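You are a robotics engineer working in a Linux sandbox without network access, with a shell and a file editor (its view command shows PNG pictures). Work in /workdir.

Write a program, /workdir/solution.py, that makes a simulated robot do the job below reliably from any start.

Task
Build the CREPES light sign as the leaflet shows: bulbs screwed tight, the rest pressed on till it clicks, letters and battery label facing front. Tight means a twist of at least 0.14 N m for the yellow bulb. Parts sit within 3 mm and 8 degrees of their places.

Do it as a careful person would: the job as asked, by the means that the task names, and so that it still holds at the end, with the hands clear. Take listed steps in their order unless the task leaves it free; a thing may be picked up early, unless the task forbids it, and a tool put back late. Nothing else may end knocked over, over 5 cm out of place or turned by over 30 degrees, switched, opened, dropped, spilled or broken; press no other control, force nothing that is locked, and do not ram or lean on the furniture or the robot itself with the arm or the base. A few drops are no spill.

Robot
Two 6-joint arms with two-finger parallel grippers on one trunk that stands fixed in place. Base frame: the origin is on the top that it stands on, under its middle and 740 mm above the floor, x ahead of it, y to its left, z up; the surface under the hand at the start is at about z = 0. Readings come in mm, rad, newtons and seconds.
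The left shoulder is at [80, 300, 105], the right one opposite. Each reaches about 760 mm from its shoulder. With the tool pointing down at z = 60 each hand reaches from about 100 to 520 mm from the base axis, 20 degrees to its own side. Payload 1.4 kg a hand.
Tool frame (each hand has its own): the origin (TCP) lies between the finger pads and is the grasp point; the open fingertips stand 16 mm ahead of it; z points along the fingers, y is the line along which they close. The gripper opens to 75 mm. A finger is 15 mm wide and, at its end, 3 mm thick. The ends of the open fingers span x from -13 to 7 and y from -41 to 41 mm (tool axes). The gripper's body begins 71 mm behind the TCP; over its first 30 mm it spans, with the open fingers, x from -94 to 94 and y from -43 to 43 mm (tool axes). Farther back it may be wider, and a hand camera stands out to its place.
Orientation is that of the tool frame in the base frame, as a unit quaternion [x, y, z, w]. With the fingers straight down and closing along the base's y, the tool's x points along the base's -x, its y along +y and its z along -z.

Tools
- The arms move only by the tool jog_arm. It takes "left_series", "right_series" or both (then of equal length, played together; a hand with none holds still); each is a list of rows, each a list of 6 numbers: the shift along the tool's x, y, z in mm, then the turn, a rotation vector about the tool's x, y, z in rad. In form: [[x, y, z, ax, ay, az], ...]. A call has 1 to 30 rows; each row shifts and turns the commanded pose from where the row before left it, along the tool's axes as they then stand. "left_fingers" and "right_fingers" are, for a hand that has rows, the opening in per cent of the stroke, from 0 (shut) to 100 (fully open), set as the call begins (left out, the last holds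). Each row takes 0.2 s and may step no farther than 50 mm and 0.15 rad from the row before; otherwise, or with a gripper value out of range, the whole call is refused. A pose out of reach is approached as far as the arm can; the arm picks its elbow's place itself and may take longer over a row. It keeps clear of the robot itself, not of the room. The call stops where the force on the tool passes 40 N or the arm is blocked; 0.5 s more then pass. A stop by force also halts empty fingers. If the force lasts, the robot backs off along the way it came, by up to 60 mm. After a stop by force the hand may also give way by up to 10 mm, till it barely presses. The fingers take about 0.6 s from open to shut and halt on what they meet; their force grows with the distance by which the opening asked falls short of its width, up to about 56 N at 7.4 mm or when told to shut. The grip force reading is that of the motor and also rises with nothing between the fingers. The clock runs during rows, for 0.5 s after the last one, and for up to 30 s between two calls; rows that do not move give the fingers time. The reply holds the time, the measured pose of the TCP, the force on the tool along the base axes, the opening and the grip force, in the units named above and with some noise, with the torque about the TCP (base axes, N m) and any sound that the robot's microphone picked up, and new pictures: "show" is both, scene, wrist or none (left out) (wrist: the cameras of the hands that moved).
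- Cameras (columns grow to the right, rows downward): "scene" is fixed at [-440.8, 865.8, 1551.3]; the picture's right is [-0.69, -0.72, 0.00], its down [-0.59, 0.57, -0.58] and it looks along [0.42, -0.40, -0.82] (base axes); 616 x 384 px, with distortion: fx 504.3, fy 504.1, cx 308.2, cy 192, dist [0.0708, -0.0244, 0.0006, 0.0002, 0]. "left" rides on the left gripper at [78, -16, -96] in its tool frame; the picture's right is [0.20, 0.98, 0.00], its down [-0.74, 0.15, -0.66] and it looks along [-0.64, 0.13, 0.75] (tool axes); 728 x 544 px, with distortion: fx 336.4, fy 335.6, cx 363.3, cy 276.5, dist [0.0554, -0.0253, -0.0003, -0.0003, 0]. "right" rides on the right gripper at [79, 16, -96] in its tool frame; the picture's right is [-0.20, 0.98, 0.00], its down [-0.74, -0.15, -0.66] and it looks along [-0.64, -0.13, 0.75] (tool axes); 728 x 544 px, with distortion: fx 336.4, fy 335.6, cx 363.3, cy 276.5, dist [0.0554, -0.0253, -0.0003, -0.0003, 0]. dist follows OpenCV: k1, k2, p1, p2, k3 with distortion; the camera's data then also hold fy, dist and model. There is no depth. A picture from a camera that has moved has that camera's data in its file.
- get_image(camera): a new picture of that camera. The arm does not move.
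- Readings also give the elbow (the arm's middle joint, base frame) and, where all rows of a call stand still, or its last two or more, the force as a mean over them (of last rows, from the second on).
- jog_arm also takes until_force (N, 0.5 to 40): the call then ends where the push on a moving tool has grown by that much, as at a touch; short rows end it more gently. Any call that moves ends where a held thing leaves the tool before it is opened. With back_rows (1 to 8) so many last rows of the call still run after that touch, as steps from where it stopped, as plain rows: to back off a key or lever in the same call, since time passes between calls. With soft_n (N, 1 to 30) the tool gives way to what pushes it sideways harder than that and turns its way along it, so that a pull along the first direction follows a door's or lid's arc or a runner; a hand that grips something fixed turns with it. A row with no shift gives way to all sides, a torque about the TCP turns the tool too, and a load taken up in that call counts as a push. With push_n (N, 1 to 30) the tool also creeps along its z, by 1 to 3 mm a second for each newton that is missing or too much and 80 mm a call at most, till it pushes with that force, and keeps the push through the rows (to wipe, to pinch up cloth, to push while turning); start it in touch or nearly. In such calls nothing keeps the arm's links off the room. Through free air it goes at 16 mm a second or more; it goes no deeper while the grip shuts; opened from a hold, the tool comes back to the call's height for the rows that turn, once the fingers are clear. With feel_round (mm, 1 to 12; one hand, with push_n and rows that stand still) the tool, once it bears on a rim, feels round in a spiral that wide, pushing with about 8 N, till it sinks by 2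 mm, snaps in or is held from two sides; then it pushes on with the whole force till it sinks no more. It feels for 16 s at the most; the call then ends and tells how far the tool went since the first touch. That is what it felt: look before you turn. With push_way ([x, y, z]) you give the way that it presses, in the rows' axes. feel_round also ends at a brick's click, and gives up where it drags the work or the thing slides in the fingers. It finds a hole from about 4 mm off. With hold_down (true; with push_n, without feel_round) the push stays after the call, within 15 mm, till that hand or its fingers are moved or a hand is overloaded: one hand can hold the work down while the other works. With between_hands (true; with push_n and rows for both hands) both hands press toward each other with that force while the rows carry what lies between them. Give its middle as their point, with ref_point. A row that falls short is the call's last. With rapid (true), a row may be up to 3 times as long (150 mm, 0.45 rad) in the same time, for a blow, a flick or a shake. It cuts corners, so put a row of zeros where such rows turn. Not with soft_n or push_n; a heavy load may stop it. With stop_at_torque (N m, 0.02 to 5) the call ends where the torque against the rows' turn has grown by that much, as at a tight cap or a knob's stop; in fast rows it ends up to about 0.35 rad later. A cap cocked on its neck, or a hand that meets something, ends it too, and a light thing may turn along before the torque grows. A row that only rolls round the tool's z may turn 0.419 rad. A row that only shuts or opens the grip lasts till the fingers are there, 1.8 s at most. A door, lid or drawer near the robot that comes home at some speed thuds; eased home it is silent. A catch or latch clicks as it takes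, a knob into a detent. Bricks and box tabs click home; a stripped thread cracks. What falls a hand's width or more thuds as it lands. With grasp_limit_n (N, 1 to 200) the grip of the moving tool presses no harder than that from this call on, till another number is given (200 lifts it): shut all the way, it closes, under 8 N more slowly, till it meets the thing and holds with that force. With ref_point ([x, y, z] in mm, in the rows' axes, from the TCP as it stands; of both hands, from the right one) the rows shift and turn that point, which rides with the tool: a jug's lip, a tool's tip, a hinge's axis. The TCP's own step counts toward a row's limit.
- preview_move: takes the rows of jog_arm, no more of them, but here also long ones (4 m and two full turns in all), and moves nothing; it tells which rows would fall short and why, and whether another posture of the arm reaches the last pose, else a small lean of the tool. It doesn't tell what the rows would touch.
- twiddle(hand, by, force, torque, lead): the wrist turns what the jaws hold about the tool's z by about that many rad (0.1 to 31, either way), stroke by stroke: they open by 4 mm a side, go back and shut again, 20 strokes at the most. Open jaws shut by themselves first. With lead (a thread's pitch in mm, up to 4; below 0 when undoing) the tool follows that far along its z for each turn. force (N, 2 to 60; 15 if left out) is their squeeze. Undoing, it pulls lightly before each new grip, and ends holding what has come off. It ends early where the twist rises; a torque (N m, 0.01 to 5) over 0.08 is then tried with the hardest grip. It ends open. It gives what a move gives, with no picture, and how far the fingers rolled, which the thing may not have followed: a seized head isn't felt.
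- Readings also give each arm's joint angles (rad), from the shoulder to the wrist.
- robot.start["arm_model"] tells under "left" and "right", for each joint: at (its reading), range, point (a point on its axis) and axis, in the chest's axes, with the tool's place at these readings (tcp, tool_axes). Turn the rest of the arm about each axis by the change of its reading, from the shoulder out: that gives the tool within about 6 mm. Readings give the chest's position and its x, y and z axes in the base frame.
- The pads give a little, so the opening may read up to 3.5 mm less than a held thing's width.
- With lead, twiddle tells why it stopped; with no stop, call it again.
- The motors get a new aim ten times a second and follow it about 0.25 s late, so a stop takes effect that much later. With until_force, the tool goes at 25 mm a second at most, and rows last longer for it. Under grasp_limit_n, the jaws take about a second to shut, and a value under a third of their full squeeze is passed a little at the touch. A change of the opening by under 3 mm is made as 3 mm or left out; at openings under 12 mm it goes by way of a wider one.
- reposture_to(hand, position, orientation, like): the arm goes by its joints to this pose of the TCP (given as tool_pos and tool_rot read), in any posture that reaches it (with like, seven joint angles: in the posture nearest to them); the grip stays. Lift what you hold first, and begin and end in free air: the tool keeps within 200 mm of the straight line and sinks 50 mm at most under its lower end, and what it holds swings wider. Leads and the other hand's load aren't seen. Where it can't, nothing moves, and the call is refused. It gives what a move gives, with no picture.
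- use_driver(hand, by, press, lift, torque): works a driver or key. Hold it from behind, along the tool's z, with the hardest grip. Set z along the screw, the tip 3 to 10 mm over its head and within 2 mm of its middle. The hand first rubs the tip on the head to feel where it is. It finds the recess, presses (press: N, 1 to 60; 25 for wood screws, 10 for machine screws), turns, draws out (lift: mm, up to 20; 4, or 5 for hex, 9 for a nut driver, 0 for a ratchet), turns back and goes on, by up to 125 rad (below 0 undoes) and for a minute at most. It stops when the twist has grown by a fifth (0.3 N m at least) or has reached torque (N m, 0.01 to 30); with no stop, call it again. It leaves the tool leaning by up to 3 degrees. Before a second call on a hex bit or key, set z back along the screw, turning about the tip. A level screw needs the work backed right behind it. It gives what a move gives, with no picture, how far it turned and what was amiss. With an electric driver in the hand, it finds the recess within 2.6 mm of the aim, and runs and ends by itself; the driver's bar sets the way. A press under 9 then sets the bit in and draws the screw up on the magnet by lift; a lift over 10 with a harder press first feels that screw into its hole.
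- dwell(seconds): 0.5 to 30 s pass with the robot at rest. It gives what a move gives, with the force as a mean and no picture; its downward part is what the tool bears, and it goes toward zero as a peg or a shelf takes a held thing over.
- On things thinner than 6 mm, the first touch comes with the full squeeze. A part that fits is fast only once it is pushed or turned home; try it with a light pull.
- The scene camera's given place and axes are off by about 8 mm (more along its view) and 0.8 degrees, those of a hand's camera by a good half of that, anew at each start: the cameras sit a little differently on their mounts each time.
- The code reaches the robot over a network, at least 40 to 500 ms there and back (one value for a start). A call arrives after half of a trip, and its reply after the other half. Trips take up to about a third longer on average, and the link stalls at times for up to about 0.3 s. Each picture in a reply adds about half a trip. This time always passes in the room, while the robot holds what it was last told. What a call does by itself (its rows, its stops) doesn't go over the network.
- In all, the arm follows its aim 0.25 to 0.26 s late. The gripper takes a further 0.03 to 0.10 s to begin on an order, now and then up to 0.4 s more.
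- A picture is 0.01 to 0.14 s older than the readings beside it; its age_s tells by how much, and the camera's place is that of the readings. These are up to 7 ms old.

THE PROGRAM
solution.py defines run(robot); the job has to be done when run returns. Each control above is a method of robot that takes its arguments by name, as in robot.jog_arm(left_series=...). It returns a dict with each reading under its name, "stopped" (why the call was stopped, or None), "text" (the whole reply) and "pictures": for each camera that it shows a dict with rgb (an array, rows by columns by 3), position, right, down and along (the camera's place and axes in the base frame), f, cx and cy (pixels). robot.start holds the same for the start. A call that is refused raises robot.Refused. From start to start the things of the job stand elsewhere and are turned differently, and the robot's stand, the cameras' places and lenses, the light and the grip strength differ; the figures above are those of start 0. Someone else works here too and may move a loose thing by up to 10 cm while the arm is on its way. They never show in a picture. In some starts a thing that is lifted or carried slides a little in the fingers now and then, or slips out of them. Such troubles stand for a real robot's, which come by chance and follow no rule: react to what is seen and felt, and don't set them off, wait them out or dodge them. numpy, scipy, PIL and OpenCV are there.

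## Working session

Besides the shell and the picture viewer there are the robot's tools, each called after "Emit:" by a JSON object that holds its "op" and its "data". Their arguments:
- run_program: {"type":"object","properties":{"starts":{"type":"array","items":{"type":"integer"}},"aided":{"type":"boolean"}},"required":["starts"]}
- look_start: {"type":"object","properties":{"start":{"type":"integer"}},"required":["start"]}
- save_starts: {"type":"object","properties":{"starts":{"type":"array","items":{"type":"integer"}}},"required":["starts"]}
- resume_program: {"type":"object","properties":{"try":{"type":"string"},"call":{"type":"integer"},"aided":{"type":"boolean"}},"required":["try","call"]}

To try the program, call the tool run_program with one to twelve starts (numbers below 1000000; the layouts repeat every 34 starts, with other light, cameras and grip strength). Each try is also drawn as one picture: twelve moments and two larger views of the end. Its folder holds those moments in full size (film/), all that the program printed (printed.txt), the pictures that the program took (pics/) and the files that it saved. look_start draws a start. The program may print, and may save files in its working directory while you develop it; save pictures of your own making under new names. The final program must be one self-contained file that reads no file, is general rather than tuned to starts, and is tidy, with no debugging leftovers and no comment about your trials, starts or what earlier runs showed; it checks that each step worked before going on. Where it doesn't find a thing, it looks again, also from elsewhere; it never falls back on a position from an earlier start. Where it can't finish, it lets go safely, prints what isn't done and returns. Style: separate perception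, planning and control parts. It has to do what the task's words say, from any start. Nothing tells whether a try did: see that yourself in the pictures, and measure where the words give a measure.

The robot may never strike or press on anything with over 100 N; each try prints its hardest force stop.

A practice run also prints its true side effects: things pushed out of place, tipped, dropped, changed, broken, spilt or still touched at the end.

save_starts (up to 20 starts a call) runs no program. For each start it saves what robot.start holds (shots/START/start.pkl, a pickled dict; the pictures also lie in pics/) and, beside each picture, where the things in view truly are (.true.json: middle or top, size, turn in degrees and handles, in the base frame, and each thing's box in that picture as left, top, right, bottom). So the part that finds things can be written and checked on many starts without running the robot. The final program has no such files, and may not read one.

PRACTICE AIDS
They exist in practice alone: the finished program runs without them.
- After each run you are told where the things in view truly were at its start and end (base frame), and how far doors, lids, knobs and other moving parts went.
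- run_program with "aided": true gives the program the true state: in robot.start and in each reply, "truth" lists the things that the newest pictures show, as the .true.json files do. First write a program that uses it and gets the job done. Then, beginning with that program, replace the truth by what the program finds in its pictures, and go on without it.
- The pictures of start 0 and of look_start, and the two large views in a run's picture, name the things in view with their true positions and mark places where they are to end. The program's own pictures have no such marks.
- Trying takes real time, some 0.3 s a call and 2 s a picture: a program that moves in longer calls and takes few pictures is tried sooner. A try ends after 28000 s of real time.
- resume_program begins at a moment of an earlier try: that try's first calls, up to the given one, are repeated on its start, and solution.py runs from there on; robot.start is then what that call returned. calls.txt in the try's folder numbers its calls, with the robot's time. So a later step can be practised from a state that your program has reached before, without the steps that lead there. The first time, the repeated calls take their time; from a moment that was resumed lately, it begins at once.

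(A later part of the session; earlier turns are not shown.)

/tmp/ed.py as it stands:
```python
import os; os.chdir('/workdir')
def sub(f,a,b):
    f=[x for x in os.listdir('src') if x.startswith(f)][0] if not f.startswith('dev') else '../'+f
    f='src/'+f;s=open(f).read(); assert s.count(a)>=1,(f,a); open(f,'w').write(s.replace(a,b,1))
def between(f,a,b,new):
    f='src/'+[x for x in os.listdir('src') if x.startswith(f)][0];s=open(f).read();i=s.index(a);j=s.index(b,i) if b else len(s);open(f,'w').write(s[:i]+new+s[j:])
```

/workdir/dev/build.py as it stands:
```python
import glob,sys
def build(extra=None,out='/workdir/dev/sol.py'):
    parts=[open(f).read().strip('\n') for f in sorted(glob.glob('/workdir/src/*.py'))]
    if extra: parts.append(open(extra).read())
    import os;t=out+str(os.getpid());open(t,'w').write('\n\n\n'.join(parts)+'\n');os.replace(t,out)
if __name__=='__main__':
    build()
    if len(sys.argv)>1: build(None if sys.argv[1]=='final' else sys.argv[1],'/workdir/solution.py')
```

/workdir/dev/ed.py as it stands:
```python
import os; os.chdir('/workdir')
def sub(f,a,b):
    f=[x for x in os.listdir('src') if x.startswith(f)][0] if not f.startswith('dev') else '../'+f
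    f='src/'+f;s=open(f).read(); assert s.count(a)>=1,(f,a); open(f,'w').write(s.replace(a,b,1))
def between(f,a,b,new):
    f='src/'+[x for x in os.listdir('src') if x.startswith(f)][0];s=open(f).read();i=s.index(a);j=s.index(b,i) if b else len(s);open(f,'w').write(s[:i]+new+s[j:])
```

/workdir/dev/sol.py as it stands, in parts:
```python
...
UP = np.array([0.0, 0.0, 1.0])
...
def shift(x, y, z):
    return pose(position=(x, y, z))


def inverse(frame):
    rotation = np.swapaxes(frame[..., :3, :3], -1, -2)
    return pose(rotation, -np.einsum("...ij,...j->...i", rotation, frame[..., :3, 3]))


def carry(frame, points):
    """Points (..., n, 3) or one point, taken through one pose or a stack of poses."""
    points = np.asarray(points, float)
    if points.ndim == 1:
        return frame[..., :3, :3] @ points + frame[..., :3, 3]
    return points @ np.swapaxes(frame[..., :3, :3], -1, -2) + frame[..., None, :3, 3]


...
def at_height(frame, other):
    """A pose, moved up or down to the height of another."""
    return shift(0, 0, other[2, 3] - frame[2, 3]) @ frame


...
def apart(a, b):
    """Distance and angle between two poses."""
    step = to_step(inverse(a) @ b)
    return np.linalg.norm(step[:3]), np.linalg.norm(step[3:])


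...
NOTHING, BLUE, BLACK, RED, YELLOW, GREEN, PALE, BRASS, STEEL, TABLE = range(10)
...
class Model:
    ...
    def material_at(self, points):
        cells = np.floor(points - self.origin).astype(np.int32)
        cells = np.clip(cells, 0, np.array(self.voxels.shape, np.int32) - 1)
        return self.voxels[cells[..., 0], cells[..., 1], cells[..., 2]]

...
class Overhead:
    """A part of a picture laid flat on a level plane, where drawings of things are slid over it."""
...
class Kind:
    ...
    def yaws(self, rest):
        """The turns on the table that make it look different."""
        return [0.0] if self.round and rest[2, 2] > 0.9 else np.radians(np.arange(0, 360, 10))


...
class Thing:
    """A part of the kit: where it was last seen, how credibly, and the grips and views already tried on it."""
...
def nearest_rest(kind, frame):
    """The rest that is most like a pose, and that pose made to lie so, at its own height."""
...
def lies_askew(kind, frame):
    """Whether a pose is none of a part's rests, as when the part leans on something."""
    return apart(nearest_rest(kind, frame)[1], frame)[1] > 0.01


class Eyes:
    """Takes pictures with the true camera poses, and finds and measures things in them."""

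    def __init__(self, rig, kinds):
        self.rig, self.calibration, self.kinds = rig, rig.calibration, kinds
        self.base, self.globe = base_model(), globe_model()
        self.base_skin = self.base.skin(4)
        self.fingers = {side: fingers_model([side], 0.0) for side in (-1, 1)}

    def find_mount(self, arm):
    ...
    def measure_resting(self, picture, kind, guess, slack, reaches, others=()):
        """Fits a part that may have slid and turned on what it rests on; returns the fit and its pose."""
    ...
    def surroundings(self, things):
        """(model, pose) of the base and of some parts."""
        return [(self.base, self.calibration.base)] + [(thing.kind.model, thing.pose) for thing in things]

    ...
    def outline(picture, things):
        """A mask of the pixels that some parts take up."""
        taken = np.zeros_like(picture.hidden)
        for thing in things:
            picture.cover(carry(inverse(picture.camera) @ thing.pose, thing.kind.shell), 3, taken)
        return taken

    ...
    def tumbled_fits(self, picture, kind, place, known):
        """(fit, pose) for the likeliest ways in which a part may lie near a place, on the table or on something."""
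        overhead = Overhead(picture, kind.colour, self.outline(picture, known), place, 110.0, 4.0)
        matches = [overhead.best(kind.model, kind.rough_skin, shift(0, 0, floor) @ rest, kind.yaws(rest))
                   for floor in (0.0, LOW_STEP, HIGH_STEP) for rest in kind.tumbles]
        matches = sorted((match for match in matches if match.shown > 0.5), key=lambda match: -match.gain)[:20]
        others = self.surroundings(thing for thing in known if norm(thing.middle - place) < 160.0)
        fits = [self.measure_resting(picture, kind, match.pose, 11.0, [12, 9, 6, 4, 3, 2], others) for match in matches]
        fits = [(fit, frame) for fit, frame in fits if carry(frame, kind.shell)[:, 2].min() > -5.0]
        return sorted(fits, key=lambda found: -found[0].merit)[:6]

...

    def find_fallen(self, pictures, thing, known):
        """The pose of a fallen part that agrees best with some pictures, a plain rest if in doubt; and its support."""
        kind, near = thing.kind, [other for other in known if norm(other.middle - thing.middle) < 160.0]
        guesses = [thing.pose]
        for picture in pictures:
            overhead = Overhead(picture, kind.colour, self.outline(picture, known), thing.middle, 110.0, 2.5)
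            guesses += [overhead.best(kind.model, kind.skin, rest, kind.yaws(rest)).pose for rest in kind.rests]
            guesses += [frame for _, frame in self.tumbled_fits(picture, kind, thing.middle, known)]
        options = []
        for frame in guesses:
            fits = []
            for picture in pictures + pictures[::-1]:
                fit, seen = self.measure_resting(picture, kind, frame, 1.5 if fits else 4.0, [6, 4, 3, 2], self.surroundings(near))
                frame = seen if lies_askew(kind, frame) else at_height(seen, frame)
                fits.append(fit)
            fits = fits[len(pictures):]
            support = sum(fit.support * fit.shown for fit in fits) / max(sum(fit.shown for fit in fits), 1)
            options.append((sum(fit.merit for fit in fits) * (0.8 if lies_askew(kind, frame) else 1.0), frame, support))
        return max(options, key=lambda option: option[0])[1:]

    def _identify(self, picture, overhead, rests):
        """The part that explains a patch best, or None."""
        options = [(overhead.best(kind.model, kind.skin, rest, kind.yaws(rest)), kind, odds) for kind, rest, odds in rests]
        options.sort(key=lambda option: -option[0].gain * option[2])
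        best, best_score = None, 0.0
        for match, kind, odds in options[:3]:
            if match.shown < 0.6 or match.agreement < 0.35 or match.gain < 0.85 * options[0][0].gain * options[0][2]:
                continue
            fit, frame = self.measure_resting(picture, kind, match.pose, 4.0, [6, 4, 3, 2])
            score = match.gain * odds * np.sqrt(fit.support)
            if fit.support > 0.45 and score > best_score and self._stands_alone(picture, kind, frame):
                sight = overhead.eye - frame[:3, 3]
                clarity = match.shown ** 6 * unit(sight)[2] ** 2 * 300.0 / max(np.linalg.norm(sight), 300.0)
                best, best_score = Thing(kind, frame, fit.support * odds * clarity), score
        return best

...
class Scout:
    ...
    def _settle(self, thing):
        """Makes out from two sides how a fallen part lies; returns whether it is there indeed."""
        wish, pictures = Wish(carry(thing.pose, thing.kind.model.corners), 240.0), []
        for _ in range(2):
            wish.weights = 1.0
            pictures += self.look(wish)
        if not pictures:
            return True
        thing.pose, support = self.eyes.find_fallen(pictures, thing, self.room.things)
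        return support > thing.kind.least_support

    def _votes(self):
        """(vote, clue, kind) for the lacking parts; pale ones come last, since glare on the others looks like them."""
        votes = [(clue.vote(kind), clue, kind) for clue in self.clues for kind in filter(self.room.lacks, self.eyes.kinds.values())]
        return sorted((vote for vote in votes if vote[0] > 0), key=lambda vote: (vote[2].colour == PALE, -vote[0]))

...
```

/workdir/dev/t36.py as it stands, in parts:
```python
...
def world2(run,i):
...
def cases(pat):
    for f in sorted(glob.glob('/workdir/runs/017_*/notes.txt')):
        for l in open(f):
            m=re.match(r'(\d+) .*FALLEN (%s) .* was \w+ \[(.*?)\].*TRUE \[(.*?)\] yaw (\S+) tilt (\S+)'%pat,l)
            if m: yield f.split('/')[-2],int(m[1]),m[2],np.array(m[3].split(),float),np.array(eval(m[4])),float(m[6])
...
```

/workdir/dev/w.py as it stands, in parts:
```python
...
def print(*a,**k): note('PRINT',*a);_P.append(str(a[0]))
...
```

View /workdir/pics/a.png

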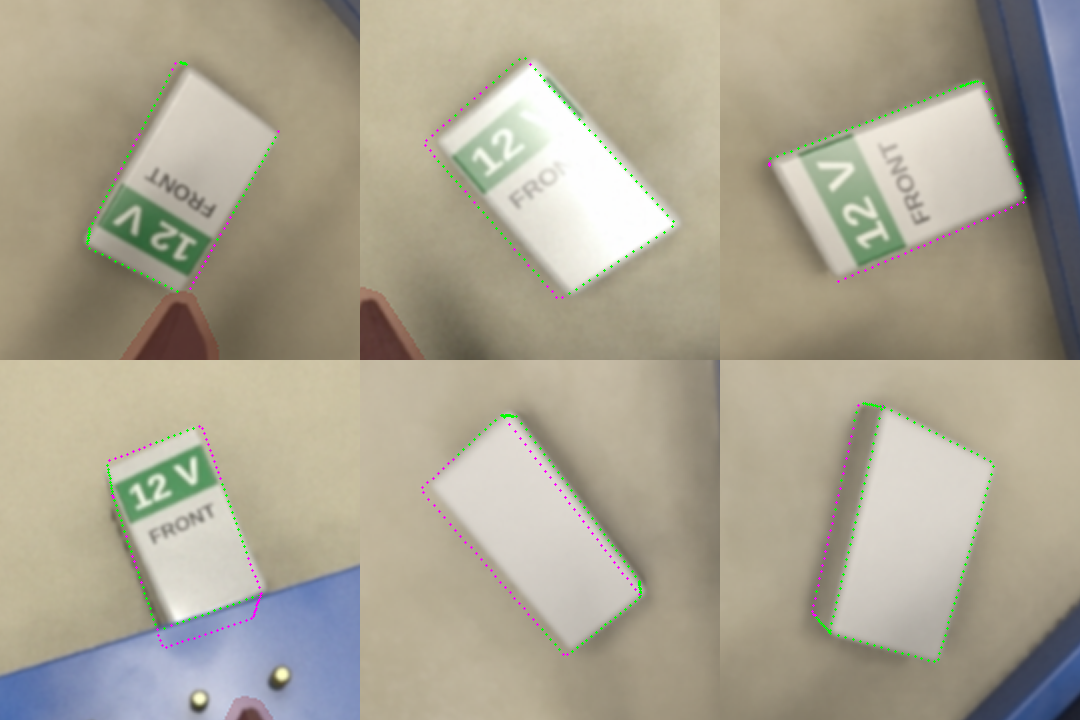

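```bash
cd /workdir; python3 - <<'E'
import sys; sys.path.insert(0,'/workdir/dev')
from ed import *
sub('75','''class Eyes:
''','''def bedded(kind, frame):
    """A pose, or the rest on the table that it comes close to; the blunt edges of pale parts tell their pose less well."""
    rest, level = nearest_rest(kind, frame)
    angle, height = (0.25, 12.0) if kind.colour == PALE else (0.07, 4.0)
    close = apart(level, frame)[1] < angle and carry(frame, kind.shell)[:, 2].min() < height
    return at_height(level, rest) if close else frame


class Eyes:
''')
sub('75','''frame = seen if lies_askew(kind, frame) else at_height(seen, frame)''','''frame = bedded(kind, seen if lies_askew(kind, frame) else at_height(seen, frame))''')
sub('75','''        fits = [(fit, frame) for fit, frame in fits if carry(frame, kind.shell)[:, 2].min() > -5.0]
''','''        fits = [(fit, bedded(kind, frame)) for fit, frame in fits if carry(frame, kind.shell)[:, 2].min() > -5.0]
''')
E
cat > dev/t38.py <<'E'
from t36 import *
for n,(run,i,name,was,true,tilt) in enumerate(cases(sys.argv[2])):
    if n%int(sys.argv[3])!=int(sys.argv[1]): continue
    L,rig,eyes,room,pic,idx=world2(run,i);kind=eyes.kinds[name];t0=time.time()
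    fr,s=eyes.find_fallen([pic(j) for j in idx],Thing(kind,shift(was[0],was[1],0)@kind.rests[0]),room.things)
    print(run,i,name,true,tilt,'->',carry(fr,kind.model.middle).round(),'sup %.2f tilt %.0f off %.0f low %.0f %.0fs'%(s,57.3*np.arccos(fr[2,2].clip(-1,1)),57.3*apart(nearest_rest(kind,fr)[1],fr)[1],carry(fr,kind.shell)[:,2].min(),time.time()-t0),flush=True)
E
cd dev; python3 build.py; (python3 t38.py 0 battery 2 > /tmp/a0 2>&1 &) ; sleep 3; python3 t38.py 1 battery 2 > /tmp/a1 2>&1; sleep 15; cat /tmp/a0 /tmp/a1 | sort
```

```text
017_start71 258 battery [133. 120.  20.] 90.0 -> [ 630. -207.   21.] sup 0.62 tilt 92 off 26 low 1 40s
017_start71 261 battery [133. 120.  20.] 90.0 -> [ 721. -539.   15.] sup 0.51 tilt 90 off 0 low 1 40s
017_start71 264 battery [133. 120.  20.] 90.0 -> [ 631. -233.   21.] sup 0.51 tilt 90 off 0 low 1 38s
017_start71 268 battery [133. 120.  20.] 90.0 -> [144. 116.  21.] sup 0.90 tilt 90 off 0 low 1 38s
017_start73 235 battery [ 353. -276.   14.] 90.0 -> [ 356. -277.   15.] sup 0.82 tilt 90 off 0 low 1 37s
017_start75 249 battery [184.  28.  61.] 86.0 -> [183.  26.  61.] sup 0.92 tilt 86 off 34 low 39 36s
017_start77 260 battery [272. -22.  14.] 90.0 -> [271. -17.  15.] sup 0.70 tilt 90 off 0 low 1 37s
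017_start77 312 battery [282. -65.  14.] 90.0 -> [276. -62.  51.] sup 0.74 tilt 92 off 2 low 30 35s
017_start79 252 battery [583.  47.  39.] 129.0 -> [595. -48.  76.] sup 0.65 tilt 90 off 25 low 52 37s
017_start81 290 battery [ 266. -173.   14.] 90.0 -> [ 259. -185.   15.] sup 0.75 tilt 90 off 0 low 1 37s
017_start81 332 battery [221.  48.  14.] 90.0 -> [219.  42.  15.] sup 0.90 tilt 90 off 0 low 1 38s
017_start81 340 battery [203. -41.  14.] 90.0 -> [199. -48.  15.] sup 0.99 tilt 90 off 0 low 1 35s
017_start85 241 battery [271. 138.  14.] 90.0 -> [614.  17.  32.] sup 0.71 tilt 99 off 26 low 4 39s
017_start85 244 battery [271. 138.  14.] 90.0 -> [261. 144.  15.] sup 0.91 tilt 90 off 0 low 1 35s
017_start87 262 battery [191. -27.  59.] 83.0 -> [192. -24.  51.] sup 0.95 tilt 94 off 32 low 29 37s
017_start89 245 battery [339.  51.  50.] 90.0 -> [343.  44.  49.] sup 0.87 tilt 90 off 0 low 29 37s
```

```bash
cd /workdir; cat src/86*.py src/65*.py
```

```text
# ----------------------------------------------------------------------------------------------
# Planning: which part to move next, and how
# ----------------------------------------------------------------------------------------------

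NEIGHBOURHOOD = 210.0


def lift_at(thing):
    """How far a part has to go straight up from where it rests."""
    if thing.seat:
        return thing.seat.lead + 8.0
    return 24.0 if thing.kind.name == "bulb" or carry(thing.pose, thing.kind.shell)[:, 2].min() > 15.0 else 12.0


def label_shows(frames):
    """Whether the hands' cameras can see the front of a battery that has these poses."""
    sideways = np.sum(frames[..., :2, 1] * unit(frames[..., :2, 3]), -1) > -0.1
    return sideways & (np.abs(frames[..., 2, 2]) > 0.9) | (frames[..., 2, 1] < -0.9)


class Strategist:
    """Plans transfers and drags for the parts as the room now holds them."""

    def __init__(self, room, kinds, reaches, random):
        self.room, self.kinds, self.reaches, self.random = room, kinds, reaches, random
        self.daring = 0

    def station_at(self, seat, cost=0.0):
        return Station(self.kinds[seat.kind].alike(self.room.calibration.base @ seat.frame), seat.lead + 10.0, cost, seat)

    def layovers(self, thing, seat=None):
        """The stations at which a part can be left on its way to a seat."""
        kind = thing.kind
        if kind.name == "bulb":
            return [self.station_at(other, 0.5) for other in self.room.empty_seats(kind) if other is not seat]
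        present = nearest_rest(kind, thing.pose)[0]
        rests = [rest for number, rest in enumerate(kind.rests) if number < kind.layovers or rest is present]
        stations = [Station(shift(*place, 0) @ SPINS @ rest, 12.0,
                            0.002 * max(0.0, 110.0 - width) + self.random.uniform(0, 0.01 + 0.1 * self.daring))
                    for place, width in self.room.free_spots(thing) for rest in rests if width > 62 or abs(rest[2, 2]) > 0.9]
        if kind.name == "battery" and not thing.oriented:
            for station in stations:
                station.cost += 1.5 * ~label_shows(station.poses)
        return stations

    def _chain(self, thing, layovers, goals, **options):
        here = Station(thing.kind.alike(thing.pose), lift_at(thing), seat=thing.seat)
        return TransferPlanner(thing.kind, self.reaches(thing), here, layovers, goals, thing.shunned, **options).plan()

    def to_seat(self, things, seat):
        """The part with the cheapest chain of transfers to a seat, and that chain (empty if there is none)."""
        plans = [(*self._chain(thing, self.layovers(thing, seat), [self.station_at(seat)],
                               fewest=2 if seat.kind == "battery" and not thing.oriented else 1), thing) for thing in things]
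        _, chain, thing = min(plans, key=lambda plan: (plan[0], foot_distance(plan[2].middle)))
        return thing, chain

    def shut_in(self, thing, seat):
        """Whether no hand has room to hold a part in a seat."""
        station = self.station_at(seat)
        return not TransferPlanner(thing.kind, self.reaches(thing), station, [], [station]).plan()[1]

    def coming(self, thing):
        """The parts that will be on the base by the time that a part has its turn."""
        seats = self.room.seats[:self.room.seats.index(self.room.empty_seats(thing.kind)[-1])]
        return [Thing(self.kinds[seat.kind], self.room.calibration.base @ seat.frame) for seat in seats]

    def gets_hemmed_in(self, thing):
        """Whether the sign, as it grows, will stand in the way of a part that lies near it or far beyond it."""
        loose = [other for other in self.room.things if not other.seat]
        off_base = np.abs(carry(inverse(self.room.calibration.base), thing.middle)[:2]) - [210.0, 75.0]
        at_risk = off_base.max() < 150.0 or foot_distance(thing.middle) > 560.0
        return at_risk and not good_grips(self.reaches(*loose, coming=self.coming(thing)), thing.kind, thing.pose)

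    def aside(self, thing, place):
        """A transfer that leaves a part lying well away from a place, or None."""
        goals = [station for station in self.layovers(thing) if norm((station.poses[0, :3, 3] - place)[:2]) > NEIGHBOURHOOD + 40.0]
        for station in goals:
            station.cost += 0.5 * (carry(station.poses[0], thing.kind.shell)[:, 2].max() > 45.0)
        chain = goals and self._chain(thing, [], goals, later_reaches=self.reaches(thing, coming=self.coming(thing)))[1]
        return chain[0] if chain else None

    def drag(self, thing, anyhow=False):
        """A drag that brings a lying part to or toward where it can be taken well, or (anyhow) elsewhere; or None."""
        kind, frame = thing.kind, thing.pose
        if kind.name == "bulb" or carry(frame, kind.shell)[:, 2].max() > 45.0 or thing.seat:
            return None
        reaches, later = self.reaches(thing), self.reaches(thing, coming=self.coming(thing))
        planner = DragPlanner(kind, frame, Terrain(self.room.heights([thing])), later, self.random)
        rankings = [planner.anywhere] if anyhow else [planner.to_grips, planner.toward_grips]
        return next(filter(None, (drag_along(reaches, kind, frame, pull) for ranking in rankings for pull in ranking())), None)

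    def neighbours(self, thing, place):
        """The other loose parts near a place, the nearest first."""
        others = [other for other in self.room.things if other is not thing and not other.seat and other.kind.name != "bulb"]
        others.sort(key=lambda other: norm((other.middle - place)[:2]))
        return [other for other in others if norm((other.middle - place)[:2]) < NEIGHBOURHOOD]
# ----------------------------------------------------------------------------------------------
# Planning: chains of transfers that bring a part to its seat
# ----------------------------------------------------------------------------------------------


def opening_for(width, tight=False):
    return np.minimum(width + (9.0 if tight else 22.0), STROKE)


def good_grips(reaches, kind, frame):
    """How many grips take a part that rests on the table with room to spare."""
    poses = kind.alike(frame)[::3]
    tools, gaps = poses[:, None] @ kind.tools, np.tile(opening_for(kind.widths), (len(poses), 1))
    count = 0
    for reach in reaches.values():
        roomy = reach.lifting_room(tools, 12.0) > 0.07
        count += np.sum(reach.entry_clearance(tools[roomy], gaps[roomy]) > 5.0) if roomy.any() else 0
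    return count


@dataclass
class Station:
    """Poses in which a part may be left, how far it must go straight up there, what that costs, and the seat there."""
    poses: np.ndarray
    lift: float
    cost: np.ndarray = 0.0
    seat: Seat = None

    def __post_init__(self):
        self.cost = np.zeros(len(self.poses)) + self.cost


@dataclass
class Transfer:
    """One hand takes the part from one pose and leaves it in another, at a station."""
    hand: str
    grip: Grip
    source: np.ndarray
    target: np.ndarray
    station: Station


class TransferPlanner:
    """The cheapest chain from a station to one of some goals; clearances are checked only as they are needed."""

    def __init__(self, kind, reaches, start, layovers, goals, shunned=(), fewest=1, later_reaches=None):
        self.kind, self.stations, self.fewest = kind, [start, *layovers, *goals], fewest
        self.reaches, self.later_reaches = reaches, later_reaches or reaches
        self.poses = np.concatenate([station.poses for station in self.stations])
        self.station = np.repeat(np.arange(len(self.stations)), [len(station.poses) for station in self.stations])
        self.lift, self.seated = np.array([(station.lift, station.seat is not None) for station in self.stations])[self.station].T
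        self.fee = np.concatenate([station.cost for station in self.stations])
        self.first, self.last = self.station == 0, self.station > len(layovers)
        self.free_choice = ~self.first & (self.seated == 0)
        self.costs = np.stack([self._reach_costs(reaches[hand]) for hand in HANDS], 1)
        lean = np.arccos(np.clip(-kind.tools[:, 2, 2], -1, 1))
        self.costs[self.seated > 0] += np.where([grip.firm for grip in kind.grips], 2.5 * lean ** 2, np.inf)
        for hand, grip in shunned:
            self.costs[self.first, HANDS.index(hand)] += [0.6 * (other is grip) for other in kind.grips]
        self.checked = np.zeros(self.costs.shape[:2], bool)

    def _reach_costs(self, reach):
        room = reach.lifting_room(self.poses[:, None] @ self.kind.tools, self.lift[:, None])
        costs = 12 * np.maximum(0.2 - room, 0) ** 2 + 50 * np.maximum(LEAST_ROOM - room, 0)
        return np.where(room > 0.08 * self.free_choice[:, None], costs, np.inf) + [grip.cost for grip in self.kind.grips]

    def _check(self, index, side):
        """Adds the cost of nearness to obstacles and of a cramped arm for all grips of one hand at one pose."""
        reach = (self.reaches if self.first[index] else self.later_reaches)[HANDS[side]]
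        costs = self.costs[index, side]
        open_ = np.flatnonzero(np.isfinite(costs))
        tools = self.poses[index] @ self.kind.tools[open_]
        clear = reach.entry_clearance(tools, opening_for(self.kind.widths[open_], self.seated[index]))
        joints = reach.joints(tools)
        cramp = np.maximum(np.c_[joints[:, 0] - 1.0, joints[:, 2] - 2.2, joints[:, 1:4].sum(1) - 3.5], 0.0).sum(1)
        squeeze = 0.005 * np.maximum(14 - clear, 0) ** 2 + (0.3 if self.seated[index] else 1.0) * np.maximum(LEAST_CLEARANCE - clear, 0)
        costs[open_] += np.where(clear > 5.0 * self.free_choice[index], squeeze + 0.6 * cramp, np.inf)
        self.checked[index, side] = True

    def _cheapest(self):
        """The least cost as far as is known, and (source, side, grip, target) of each transfer in that chain."""
        costs = self.costs.reshape(len(self.poses), -1)
        arrived, rounds, best = np.where(self.first, 0.0, np.inf), [], (np.inf, 0, 0)
        for count in range(1, 6):
            if count >= best[0]:
                break
            taking = arrived[:, None] + costs
            sources = taking.argmin(0)
            leaving = taking.min(0) + costs
            columns, arrived = leaving.argmin(1), leaving.min(1) + 1.0 + self.fee
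            origins = np.arange(len(arrived))
            goal = np.flatnonzero(self.last)[arrived[self.last].argmin()]
            best = min(best, (arrived[goal], count, goal)) if count >= self.fewest else best
            if self.kind.round:
                order = np.lexsort((arrived, self.station))
                origins = order[np.searchsorted(self.station[order], self.station)]
            arrived = np.where(self.first | self.last, np.inf, arrived[origins])
            rounds.append((sources, columns, origins))
        chain, target = [], best[2]
        for number in reversed(range(best[1] if np.isfinite(best[0]) else 0)):
            sources, columns, _ = rounds[number]
            source = sources[columns[target]]
            chain.insert(0, (source, *divmod(columns[target], len(self.kind.grips)), target))
            target = rounds[number - 1][2][source]
        return best[0], chain

    def plan(self):
        """The cost and the transfers; there are none if no chain is possible."""
        for index, side in product(np.flatnonzero(~self.free_choice), (0, 1)):
            self._check(index, side)
        while True:
            cost, chain = self._cheapest()
            doubtful = {(index, side) for source, side, _, target in chain for index in (source, target)
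                        if not self.checked[index, side]}
            if not doubtful:
                return cost, [Transfer(HANDS[side], self.kind.grips[grip], self.poses[source], self.poses[target],
                                       self.stations[self.station[target]]) for source, side, grip, target in chain]
            for index, side in doubtful:
                for other in np.flatnonzero((self.station == self.station[index]) & ~self.checked[:, side]):
                    self._check(other, side)
```

```bash
cd /workdir; cat src/78*.py src/80*.py
```

```text
# ----------------------------------------------------------------------------------------------
# Perception: what is known of the table
# ----------------------------------------------------------------------------------------------

LEVELS, TALLEST, WALL = (0, 45, 70, 100, 135, 175, 220), 275, 900
ZONE_MARGIN = 120.0
# How many cells of the map the arms keep from what is not known: as a rule, and where there is no other way.
USUAL_BERTH, LEAST_BERTH = 7, 2


class Room:
    """The parts, the sign's base, and a bound on the height of all else; places not seen count as taken."""

    def __init__(self, calibration, base):
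        self.calibration, self.base, self.base_skin = calibration, base, base.skin(2)
        self.things, self.lost, self.fallen, self.seats, self.berth = [], [], [], seats(), USUAL_BERTH
        self.landmarks = [np.array([x, side * y]) for side in (-1, 1) for x, y in ((-60, 360), (260, 420), (420, 300))]
        self.fixtures, self.accounted = np.zeros((2,) + MAP_SHAPE, np.int16)
        for x, y, radius, top in ((0, 0, 52, 260), (ARM_FOOT[0], ARM_FOOT[1], 56, 150), (ARM_FOOT[0], -ARM_FOOT[1], 56, 150)):
            stamp_column(self.fixtures, x, y, radius, top)
        for y in np.linspace(-1.1, 1.1, 21) * ARM_FOOT[1]:
            stamp_column(self.accounted, 0, y, 150, TALLEST)
        plate = np.mgrid[-38:39:2, -102:103:2, -100:-99].reshape(3, -1).T
        stamp_points(self.fixtures, np.vstack([plate + ARM_FOOT * [1, side, 1] for side in (-1, 1)]))
        self.forget_space()

    def forget_space(self):
        self.ceiling = np.full(np.divide(MAP_SHAPE, 2).astype(int), TALLEST, np.int16)

    def carve(self, picture, floor):
        """Lowers the bound wherever a picture looks through empty space, for each pixel down to its floor."""
        for level in LEVELS:
            cells = np.argwhere(self.ceiling > level)
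            points = np.c_[MAP_CORNER + 2 * MAP_CELL * (cells + 0.5), np.full(len(cells), level)]
            pixels = picture.pixels_of(points)
            through = picture.shows(pixels) & (unit(picture.camera[:3, 3] - points)[:, 2] > 0.38)
            through[through] = floor[tuple(pixels[through, ::-1].round().astype(int).T)] <= level
            self.ceiling[tuple(cells[through].T)] = level

    def unexplained(self):
        """The bound on heights, but for what the base, the parts and the robot account for."""
        accounted, ceiling = self.accounted.copy(), self.ceiling.repeat(2, 0).repeat(2, 1)
        if self.calibration.sightings:
            outline = np.int32(map_cells(carry(self.calibration.base, self.base.corners * [1.1, 1.3, 0]))[::-1]).T.copy()
            cv2.fillConvexPoly(accounted, cv2.convexHull(outline), 100)
        return ceiling * (ceiling > np.maximum(accounted, self.accounted))

    def lacks(self, kind):
        return KIT_COUNTS[kind.name] - sum(thing.kind is kind for thing in self.things)

    def loose(self, kind):
        return [thing for thing in self.things if thing.kind is kind and not thing.seated]

    def empty_seats(self, kind):
        return [seat for seat in self.seats if seat.kind == kind.name and all(thing.seat is not seat for thing in self.things)]

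    def follow_base(self):
        """Moves the parts that stand on the base along with it."""
        for thing in self.things:
            if thing.seat:
                thing.pose = self.calibration.base @ thing.seat.frame @ shift(0, 0, (thing.pose - thing.seat.frame)[2, 3])

    def is_taken(self, place):
        """Whether the base or a known part covers a place on the table."""
        skins = [carry(self.calibration.base, self.base_skin)] + [carry(thing.pose, thing.kind.skin) for thing in self.things]
        return any(norm((skin - place)[:, :2], axis=1).min() < 12.0 for skin in skins)

    def enter(self, thing):
        self.things.append(thing)
        self.landmarks.append(thing.middle[:2])
        stamp_column(self.accounted, *thing.middle[:2], 25 + 0.5 * np.ptp(carry(thing.pose, thing.kind.shell)[:, :2], 0).max(), 100)
        self.lost = [other for other in self.lost if self.lacks(other.kind)]
        self.fallen = list(filter(self.lacks, self.fallen))
        if thing.kind.name == "bulb" and thing.upright and not thing.seat:
            stamp_column(self.fixtures, *thing.middle[:2], 54, BLOCK_TOP + 1)

    def lose(self, thing):
        """Strikes a part off; bulbs that stand in one block go astray together."""
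        in_block = [other for other in self.loose(thing.kind) if thing.kind.name == "bulb" and other.seat is None
                    and abs(other.pose[2, 3] - BLOCK_FLOOR) < 8]
        for other in in_block if thing in in_block else [thing]:
            self.things.remove(other)
            self.lost.append(other)
        if thing.dropped and thing.kind not in self.fallen:
            self.fallen.append(thing.kind)

    def rename(self, thing, kind):
        """Settles which letter a part is; the least credible one of that kind takes over its former name."""
        namesakes = [other for other in self.loose(kind) if other.credit < np.inf]
        if kind is not thing.kind and not self.lacks(kind):
            if not namesakes:
                return
            min(namesakes, key=lambda other: other.credit).kind = thing.kind
        thing.kind, thing.credit = kind, np.inf

    def zone(self, margin):
        """The part of the room round the robot and the kit; walls may stand beyond it."""
        places = list(self.landmarks)
        if self.calibration.sightings:
            places += list(carry(self.calibration.base, self.base.corners)[:, :2])
        hull = cv2.convexHull(np.int32(map_cells(np.array(places))[::-1]).T.copy())
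        zone = cv2.fillConvexPoly(np.zeros(MAP_SHAPE, np.uint8), hull, 1)
        return cv2.polylines(zone, [hull], True, 1, int(2 * margin / MAP_CELL)) > 0

    def heights(self, without=(), coming=()):
        """The map of heights without some parts, and with others that are yet to come."""
        others = self.unexplained()
        others = cv2.dilate(cv2.morphologyEx(others * (others > LEVELS[1]), cv2.MORPH_OPEN, disc(3)), disc(self.berth))
        heights = np.where(self.zone(ZONE_MARGIN), np.maximum(others, self.fixtures), np.int16(WALL))
        if self.calibration.sightings:
            stamp_points(heights, carry(self.calibration.base, self.base_skin))
        for thing in [*self.things, *coming]:
            if thing not in without:
                stamp_points(heights, carry(thing.pose, thing.kind.skin))
        for thing in self.lost:
            stamp_column(heights, *thing.middle[:2], 140, 90 if thing.upright else 40)
        return heights

    def free_spots(self, thing):
        """Places on the bare table with their distance from anything else: the roomiest, and the nearest to both arms."""
        bare = cv2.morphologyEx(np.uint8(self.unexplained() == 0), cv2.MORPH_CLOSE, disc(4))
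        free = (self.heights([thing]) == 0) & (bare > 0)
        places = np.mgrid[160:640:20, -580:581:20].reshape(2, -1).T.astype(float)
        width = ndimage.distance_transform_edt(free)[map_cells(places)] * MAP_CELL
        radius = foot_distance(places)
        usable = (width > (36 if thing.kind.round else 48)) & (radius > 190) & (radius < 570) & self.zone(30.0)[map_cells(places)]
        shared = np.minimum(width, 70) - norm(np.abs(places) - ARM_FOOT[:2] * [1, -1], axis=1)
        spots = []
        for merit, count, spacing in ((np.minimum(width, 130), 24, 70), (shared, 8, 35)):
            left = usable.copy()
            for _ in range(count):
                if left.any():
                    best = np.flatnonzero(left)[merit[left].argmax()]
                    spots.append((places[best], width[best]))
                    left &= norm(places - places[best], axis=1) >= spacing
        return spots
# ----------------------------------------------------------------------------------------------
# Control: taking, carrying and putting down
# ----------------------------------------------------------------------------------------------

PARKED = np.array([-0.5, -0.35, 1.2, 1.45, np.pi / 2, 0.0])
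TOUCH, DRAG_PRESS, DRAG_FRICTION = 16.0, 8.0, 0.4


class NoWay(Setback):
    """There is not room enough for a move."""


@dataclass
class Hold:
    """A part in a hand: its pose in the tool frame as it was gripped, and as it was last seen."""
    arm: Arm
    thing: Thing
    grip: Grip
    gripped: np.ndarray
    in_tool: np.ndarray

    @property
    def pose(self):
        return self.arm.tool @ self.in_tool

    def tool_for(self, frame):
        return frame @ inverse(self.in_tool)


class Mover:
    """Moves the arms and the parts about without touching anything else."""

    def __init__(self, rig, eyes, room):
        self.rig, self.eyes, self.room = rig, eyes, room
        self.hold = None

    def reach(self, arm, *without, coming=()):
        """What an arm can do while the other is parked, leaving some parts out of account."""
        heights = self.room.heights(without, coming)
        parked, points, _ = arm_chain(OTHER[arm.hand], PARKED)
        for x, y, _ in np.linspace(points[2], parked[:3, 3], 5):
            stamp_column(heights, x, y, 85, WALL)
        return Reach(arm.shape, self.rig.calibration, Terrain(heights))

    def reaches(self, *without, coming=()):
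        return {hand: self.reach(arm, *without, coming=coming) for hand, arm in self.rig.arms.items()}

    def move(self, arm, ends, gap=None, look=False, **options):
        """Runs through row ends that should meet nothing."""
        stopped = arm.jog(ends + ends[-1:] * look, gap, look, **options)
        if look and not stopped and arm.astray(ends[-1]):
            arm.resume()
            stopped = "it fell short" if apart(arm.reading, ends[-1])[0] > 20.0 else None
        self.checked(stopped)

    def checked(self, stopped=None):
        """Makes sure that a held part is still there and that the last move was not stopped."""
        hold = self.hold
        if hold and hold.arm.gap < 0.45 * hold.grip.width:
            hold.thing.pose, hold.thing.dropped, self.hold = hold.pose, True, None
            self.room.lose(hold.thing)
            raise Setback(f"the {hold.thing.kind.name} slipped out of the fingers")
        if stopped:
            raise Setback(f"a move was cut short: {stopped}")

    def travel(self, arm, joints, gap=None, first=(), look=True):
        """Goes through the row ends of first, then by a free way to the joint angles."""
        hold = self.hold if self.hold and self.hold.arm is arm else None
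        start = arm_joints(arm.hand, first[-1]) if len(first) else arm.joints
        load = carry(hold.in_tool, hold.thing.kind.shell) if hold else None
        path = self.reach(arm, hold and hold.thing).route(start, joints, max(arm.gap, gap or 0.0), load)
        if path is None:
            raise NoWay(f"no free way for the {arm.hand} arm")
        self.move(arm, [*first, *arm.way(path)], gap, look)
        arm.aim = blend(arm.aim, arm.reading, 0.75)

    def rise(self, arm, height):
        """Raises the hand straight up, if it is lower than that."""
        reach, here = self.reach(arm), arm.tool
        path = [reach.joints(reach.eased(shift(0, 0, step) @ here)) for step in np.arange(0.0, height - here[2, 3], 10.0)]
        if len(path) > 1:
            arm.jog(arm.way(np.clip(path, reach.low, reach.high)))

    def park(self, arm):
        if np.abs(arm.joints - PARKED)[:5].max() > 0.1:
            self.travel(arm, np.append(PARKED[:5], np.clip(arm.joints[5], -1.0, 1.0)), look=False)

    def working_arm(self, hand):
        self.park(self.rig.arms[OTHER[hand]])
        return self.rig.arms[hand]

    def bring(self, arm, tool, within, tries=2):
        """Corrects the aim till the tool is that near a pose; returns how far off it stays."""
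        for _ in range(tries):
            distance, angle = apart(arm.tool, tool)
            if distance < within and angle < within / 80 or distance > 9.0 or arm.strained:
                break
            arm.correct(tool)
        return apart(arm.tool, tool)[0]

    def back_off(self, arm, gap=None, look=False):
        """Opens the fingers, if asked, and draws the hand back along itself."""
        if gap is not None:
            arm.grip(gap)
        here = arm.tool
        ends = arm.line(here, self.reach(arm).eased(here @ shift(0, 0, -BACK_OFF)), STEADY)
        arm.jog(ends + ends[-1:] * look, look=look)

    def come_near(self, hand, thing, source, tool, gap):
        """Goes to just behind a tool pose at a part and measures the part; returns the arm and that pose anew."""
        arm = self.working_arm(hand)
        reach = self.reach(arm, thing)
        self.travel(arm, reach.joints(reach.eased(tool @ shift(0, 0, -BACK_OFF))), gap)
        found = self.sight(arm, thing, source)
        corrected = thing.pose @ inverse(source) @ tool
        distance, angle = apart(tool, corrected)
        if distance > 16 or angle > 0.25 or reach.room(corrected) < -0.01 or reach.clearance(corrected, gap) < 0.0:
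            raise Setback(f"the {thing.kind.name} does not lie as was thought")
        return arm, found @ inverse(source) @ tool

    def watch(self, arm, thing, source):
        """A picture of a resting part, its fit and its pose; while that is not as expected, the arm may be swaying."""
        picture, last = self.eyes.picture(arm), source
        others = self.eyes.surroundings(other for other in self.room.things if other is not thing)
        for looks_left in (2, 1, 0):
            fit, found = self.eyes.find_nearby(picture, thing.kind, source, others)
            moved = carry(picture.camera @ fit.seen_from, thing.kind.model.middle) - carry(last, thing.kind.model.middle)
            if abs(moved[2]) < 3.0 and norm(moved) < 9.0 or not looks_left:
                return picture, fit, found
            picture, last = self.eyes.picture(arm, wait=True), picture.camera @ fit.seen_from

    def sight(self, arm, thing, source):
        """Measures a resting part from nearby and makes sure what it is; returns its pose as this arm sees it."""
        kind, (picture, fit, found) = thing.kind, self.watch(arm, thing, source)
        face_on = abs(unit(picture.camera[:3, 3] - thing.middle) @ source[:3, 1]) > 0.55
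        if kind.colour == RED and fit.count > 20 and face_on and thing.credit < np.inf:
            self.room.rename(thing, self.eyes.likeliest_letter(picture, kind, found))
            if thing.kind is not kind:
                raise Setback(f"the {kind.name} has turned out to be the {thing.kind.name}")
        if fit.support < kind.least_support or fit.count < 20:
            self.room.lose(thing)
            raise Setback(f"the {kind.name} is not where it was")
        if lies_askew(kind, source):
            thing.pose = found
            return found
        if abs(source[2, 3] - nearest_rest(kind, source)[0][2, 3]) < 8:
            self.eyes.learn(picture, fit, at_height(found, nearest_rest(kind, source)[0]))
        found = nearest_rest(kind, picture.camera @ fit.seen_from)[1]
        thing.pose = at_height(found, source)
        return found

    def take(self, thing, transfer):
        """Goes to a part, measures it from nearby and grips it."""
        grip, reach = transfer.grip, self.reach(self.rig.arms[transfer.hand], thing)
        tool, wide = transfer.source @ grip.tool, opening_for(grip.width)
        gap = max((wide, wide - 4.0, wide - 8.0), key=lambda gap: min(reach.clearance(tool, gap), 10.0))
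        thing.shunned.append((transfer.hand, grip))
        arm, tool = self.come_near(transfer.hand, thing, transfer.source, tool, gap)
        over = self.reach(arm).eased(tool @ shift(0, 0, -0.75 * BACK_OFF))
        stopped = arm.jog(arm.line(arm.tool, over, SLOW) + arm.line(over, tool, (12.0, 0.04)), until_force=TOUCH)
        if not stopped and self.bring(arm, tool, 1.8) < 5.0:
            arm.grip(0.0, grasp_limit_n=thing.kind.squeeze)
            if abs(arm.gap - grip.width + 1.0) < 5.0:
                astray = to_step(inverse(arm.tool) @ tool) * ([1, 0, 1, 1, 1, 1] if thing.kind.name == "bulb" else
                                                               [1, 0, 1, 0, 1, 0])
                in_tool = from_step(astray) @ inverse(grip.tool)
                self.hold, thing.seat = Hold(arm, thing, grip, in_tool, in_tool), None
                return
        self.back_off(arm, gap)
        raise Setback(f"the {thing.kind.name} was not gripped")

    def regard(self, picture):
        """Measures anew how the held part sits in the fingers, and whether it has slid."""
        hold = self.hold
        near = [(thing.kind.model, thing.pose) for thing in self.room.things
                if thing is not hold.thing and norm(thing.middle - picture.camera[:3, 3]) < 150]
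        hold.in_tool, slid = self.eyes.find_held(picture, hold.thing.kind, hold.gripped, near)
        if slid:
            hold.gripped = hold.in_tool

    def lift_clear(self):
        """Raises the held part straight up, out of what it may be caught in; returns whether it is still held."""
        hold = self.hold
        self.rise(hold.arm, hold.arm.tool[2, 3] + np.clip(125.0 - carry(hold.pose, hold.thing.kind.shell)[:, 2].min(), 0.0, 45.0))
        try:
            self.regard(self.eyes.picture(hold.arm))
            self.checked()
        except Setback as setback:
            print(setback)
        return self.hold is not None

    def carry_over(self, target, lift, over, spare=0.0):
        """Lifts the held part and brings it to that high over a pose, or up to spare higher if there is room."""
        hold, first = self.hold, []
        arm, here, reach = hold.arm, hold.arm.tool, self.reach(hold.arm, hold.thing)
        if lift:
            first += arm.line(here, shift(0, 0, lift) @ here, SLOW)
            first += arm.line(shift(0, 0, lift) @ here, reach.eased(shift(0, 0, lift + 15) @ here), STEADY)
        for height in over + np.linspace(spare, 0.0, 1 + int(spare / 8)):
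            tool = reach.eased(hold.tool_for(shift(0, 0, height) @ target))
            if reach.room(tool) > -0.02 and reach.clearance(tool, arm.gap) > LEAST_CLEARANCE:
                break
        self.travel(arm, reach.joints(tool), first=first)

    def put_down(self, target):
        """Sets the held part, which hangs just over a place on the table, down there."""
        hold, arm = self.hold, self.hold.arm
        self.regard(self.eyes.picture(arm))
        tool, reach = hold.tool_for(target), self.reach(arm, hold.thing)
        if reach.room(tool) < -0.03 or reach.clearance(tool, opening_for(hold.grip.width)) < -6.0:
            raise Setback(f"the {hold.thing.kind.name} has slid too far to be put down there")
        over, tool = reach.eased(shift(0, 0, 8.5) @ tool), shift(0, 0, -1.5) @ tool
        arm.jog(arm.line(arm.tool, over, SLOW) + arm.line(over, tool, (5.0, 0.03)))
        self.checked()
        self.let_go(shift(*(hold.pose - target)[:2, 3], 0) @ target, opening_for(hold.grip.width))

    def abandon(self):
        """Lowers the held part till it meets something, and lets go of it there."""
        hold, arm = self.hold, self.hold.arm
        height = max(carry(hold.pose, hold.thing.kind.shell)[:, 2].min(), 1.0)
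        arm.jog(arm.line(arm.tool, shift(0, 0, -height) @ arm.tool, SLOW), until_force=10.0)
        self.let_go(hold.pose, opening_for(hold.grip.width))
        hold.thing.dropped = True
        self.room.lose(hold.thing)

    def let_go(self, frame, gap, seat=None):
        hold, self.hold = self.hold, None
        hold.thing.pose, hold.thing.seat, hold.thing.shunned, hold.thing.dropped = frame, seat, [], False
        self.room.follow_base()
        self.back_off(hold.arm, gap)

    def drag(self, thing, drag):
        """Presses the shut fingertips on a part, draws it along the table, and measures it where it ends up."""
        arm, tool = self.come_near(drag.hand, thing, thing.pose, drag.tool, 0.0)
        over = shift(0, 0, 12) @ tool
        slide = pose(position=np.outer(np.linspace(0, 1, 2 + int(norm(drag.pull) / 10)), drag.pull) - 2.5 * UP) @ tool
        forces = DRAG_PRESS * (np.outer(ramp(np.arange(len(slide)), 0, 2), DRAG_FRICTION * unit(drag.pull)) - UP)
        pressed = [arm_pose(arm.hand, arm.joints_for(step) + arm.bearing(step, step[:3, 3], force))
                   for step, force in zip(slide, forces)]
        stopped = arm.jog(arm.line(arm.tool, over, SLOW) + paced(np.array([arm.as_read(over), pressed[0]]), (6.0, 0.03))
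                          + pressed[:1] + pressed + pressed[-1:])
        thing.pose, thing.shunned = shift(*(arm.tool - tool)[:2, 3], 0) @ thing.pose, []
        here, reach = arm.tool, self.reach(arm, thing)
        over = reach.eased(shift(0, 0, 14) @ here)
        self.move(arm, arm.line(here, over, SLOW) + arm.line(over, reach.eased(over @ shift(0, 0, -25)), STEADY), look=True)
        self.sight(arm, thing, thing.pose)
        self.checked(stopped)
```

```bash
cd /workdir; python3 - <<'E'
import sys; sys.path.insert(0,'/workdir/dev')
from ed import *
sub('75','''class Eyes:
''','''def is_borne(kind, frame, others):
    """Whether a part with some pose has the table or one of the others, given as (model, pose), under it."""
    below = carry(frame, kind.shell) - 8.0 * UP
    return below[:, 2].min() < 0.0 or any(np.any(model.material_at(carry(inverse(at), below)) != NOTHING) for model, at in others)


class Eyes:
''')
between('75','''    def find_fallen(''','''    def _identify(self''','''    def find_fallen(self, pictures, thing, known):
        """The pose of a fallen part that agrees best with some pictures, a plain rest if in doubt; None if none does."""
        kind, near = thing.kind, self.surroundings(other for other in known if norm(other.middle - thing.middle) < 160.0)
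        guesses = [thing.pose]
        for picture in pictures:
            overhead = Overhead(picture, kind.colour, self.outline(picture, known), thing.middle, 110.0, 2.5)
            guesses += [overhead.best(kind.model, kind.skin, rest, kind.yaws(rest)).pose for rest in kind.rests]
            guesses += [frame for _, frame in self.tumbled_fits(picture, kind, thing.middle, known)]
        best, best_score = None, 0.0
        for frame in guesses:
            fits = []
            for picture in pictures + pictures[::-1]:
                fit, seen = self.measure_resting(picture, kind, frame, 1.5 if fits else 4.0, [6, 4, 3, 2], near)
                frame = bedded(kind, seen if lies_askew(kind, frame) else at_height(seen, frame))
                fits.append(fit)
            fits, askew = fits[len(pictures):], lies_askew(kind, frame)
            support = sum(fit.support * fit.shown for fit in fits) / max(sum(fit.shown for fit in fits), 1)
            score = sum(fit.merit for fit in fits) * (0.8 if askew else 1.0) * (1.0 if is_borne(kind, frame, near) else 0.4)
            if score > best_score and support > kind.least_support + (0.22 if askew and kind.colour == PALE else 0.03):
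                best, best_score = frame, score
        return best

''')
between('81','''        if not pictures:
            return True
''','''    def _votes''','''        if pictures:
            thing.pose = self.eyes.find_fallen(pictures, thing, self.room.things)
        return thing.pose is not None

''')
E
grep -n "best.pose\|best = " src/81*.py; sed -n 1,30p dev/ed.py
sed -i "s/hook(Eyes,'find_fallen'.*/hook(Eyes,'find_fallen',lambda s,r,b,p,t,k:note('  FALLEN',r is not None and _lie(t.kind,r),'was',_lie(t.kind,t.pose),tru(s.rig,t.kind.name,t.middle)))/" dev/w.py
cat > dev/t38.py <<'E'
from t36 import *
for n,(run,i,name,was,true,tilt) in enumerate(cases(sys.argv[2])):
    if n%int(sys.argv[3])!=int(sys.argv[1]): continue
    L,rig,eyes,room,pic,idx=world2(run,i);kind=eyes.kinds[name];t0=time.time()
    fr=eyes.find_fallen([pic(j) for j in idx],Thing(kind,shift(was[0],was[1],0)@kind.rests[0]),room.things)
    if fr is None: print(run,i,name,true,tilt,'was',was,'None');continue
    print(run,i,name,true,tilt,'->',carry(fr,kind.model.middle).round(),'tilt %.0f off %.0f low %.0f %.0fs'%(57.3*np.arccos(fr[2,2].clip(-1,1)),57.3*apart(nearest_rest(kind,fr)[1],fr)[1],carry(fr,kind.shell)[:,2].min(),time.time()-t0),flush=True)
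E
cd dev; python3 build.py; (python3 t38.py 0 battery 2 > /tmp/a0 2>&1 &) ; sleep 3; python3 t38.py 1 battery 2 > /tmp/a1 2>&1; sleep 15; cat /tmp/a0 /tmp/a1 | sort
```

```text
139:                best = clue.best(kind)
140:                if not lies_askew(kind, best.pose):
141:                    best.pose = at_height(best.pose, nearest_rest(kind, best.pose)[0])
import os; os.chdir('/workdir')
def sub(f,a,b):
    f=[x for x in os.listdir('src') if x.startswith(f)][0] if not f.startswith('dev') else '../'+f
    f='src/'+f;s=open(f).read(); assert s.count(a)>=1,(f,a); open(f,'w').write(s.replace(a,b,1))
def between(f,a,b,new):
    f='src/'+[x for x in os.listdir('src') if x.startswith(f)][0];s=open(f).read();i=s.index(a);j=s.index(b,i) if b else len(s);open(f,'w').write(s[:i]+new+s[j:])
017_start71 258 battery [133. 120.  20.] 90.0 was [ 640. -228.   23.] None
017_start71 261 battery [133. 120.  20.] 90.0 was [ 688. -554.   36.] None
017_start71 264 battery [133. 120.  20.] 90.0 was [ 645. -248.   52.] None
017_start71 268 battery [133. 120.  20.] 90.0 -> [144. 116.  21.] tilt 90 off 0 low 1 44s
017_start73 235 battery [ 353. -276.   14.] 90.0 -> [ 356. -277.   15.] tilt 90 off 0 low 1 40s
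017_start75 249 battery [184.  28.  61.] 86.0 -> [183.  26.  61.] tilt 86 off 34 low 39 40s
017_start77 260 battery [272. -22.  14.] 90.0 -> [271. -17.  15.] tilt 90 off 0 low 1 37s
017_start77 312 battery [282. -65.  14.] 90.0 -> [284. -58.  15.] tilt 90 off 0 low 1 38s
017_start79 252 battery [583.  47.  39.] 129.0 was [609.  -5.  30.] None
017_start81 290 battery [ 266. -173.   14.] 90.0 -> [ 259. -185.   15.] tilt 90 off 0 low 1 36s
017_start81 332 battery [221.  48.  14.] 90.0 -> [219.  42.  15.] tilt 90 off 0 low 1 35s
017_start81 340 battery [203. -41.  14.] 90.0 -> [199. -48.  15.] tilt 90 off 0 low 1 35s
017_start85 241 battery [271. 138.  14.] 90.0 was [615.  48.  30.] None
017_start85 244 battery [271. 138.  14.] 90.0 -> [261. 144.  15.] tilt 90 off 0 low 1 42s
017_start87 262 battery [191. -27.  59.] 83.0 -> [192. -24.  51.] tilt 94 off 32 low 29 39s
017_start89 245 battery [339.  51.  50.] 90.0 -> [343.  44.  49.] tilt 90 off 0 low 29 39s
```

```bash
cd /workdir; python3 - <<'E'
import sys; sys.path.insert(0,'/workdir/dev')
from ed import *
between('81','''        if pictures:
            thing.pose = self.eyes''','''    def _votes''','''        frame = self.eyes.find_fallen(pictures, thing, self.room.things) if pictures else thing.pose
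        if frame is not None:
            thing.pose = frame
        return frame is not None

''')
E
cat dev/mk.sh; cd dev; python3 build.py; (python3 dry.py 33 > /tmp/d0 2>&1 &); python3 dry.py 12 > /tmp/d1 2>&1; sleep 20; tail -n 4 /tmp/d0 /tmp/d1; cd ..; dev/mk.sh; grep -c "v_drop\|def variant" solution.py
```

```text
#!/bin/bash
cd /workdir; cat dev/w.py $1 > /tmp/extra.py; python3 dev/build.py /tmp/extra.py; python3 -c "compile(open('solution.py').read(),'s','exec')"
==> /tmp/d0 <==
33 OK 1046s 363c 93p cpu150  bu:r7 bu:r7 bu:r24 bu:r24 kn:r0 ba:rllr0 C:lll7 R:ll7 E:ll14 P:lrr14 E:llr0 S:lr7 0

==> /tmp/d1 <==
12 OK 1032s 359c 91p cpu158 ~R34/80 bu:r32 bu:r24 bu:r7 bu:r7 kn:r0 ba:rl0 C:lr7 R:llr14 E:llr14 P:ll7 E:lll7 S:lll7 0
0
```

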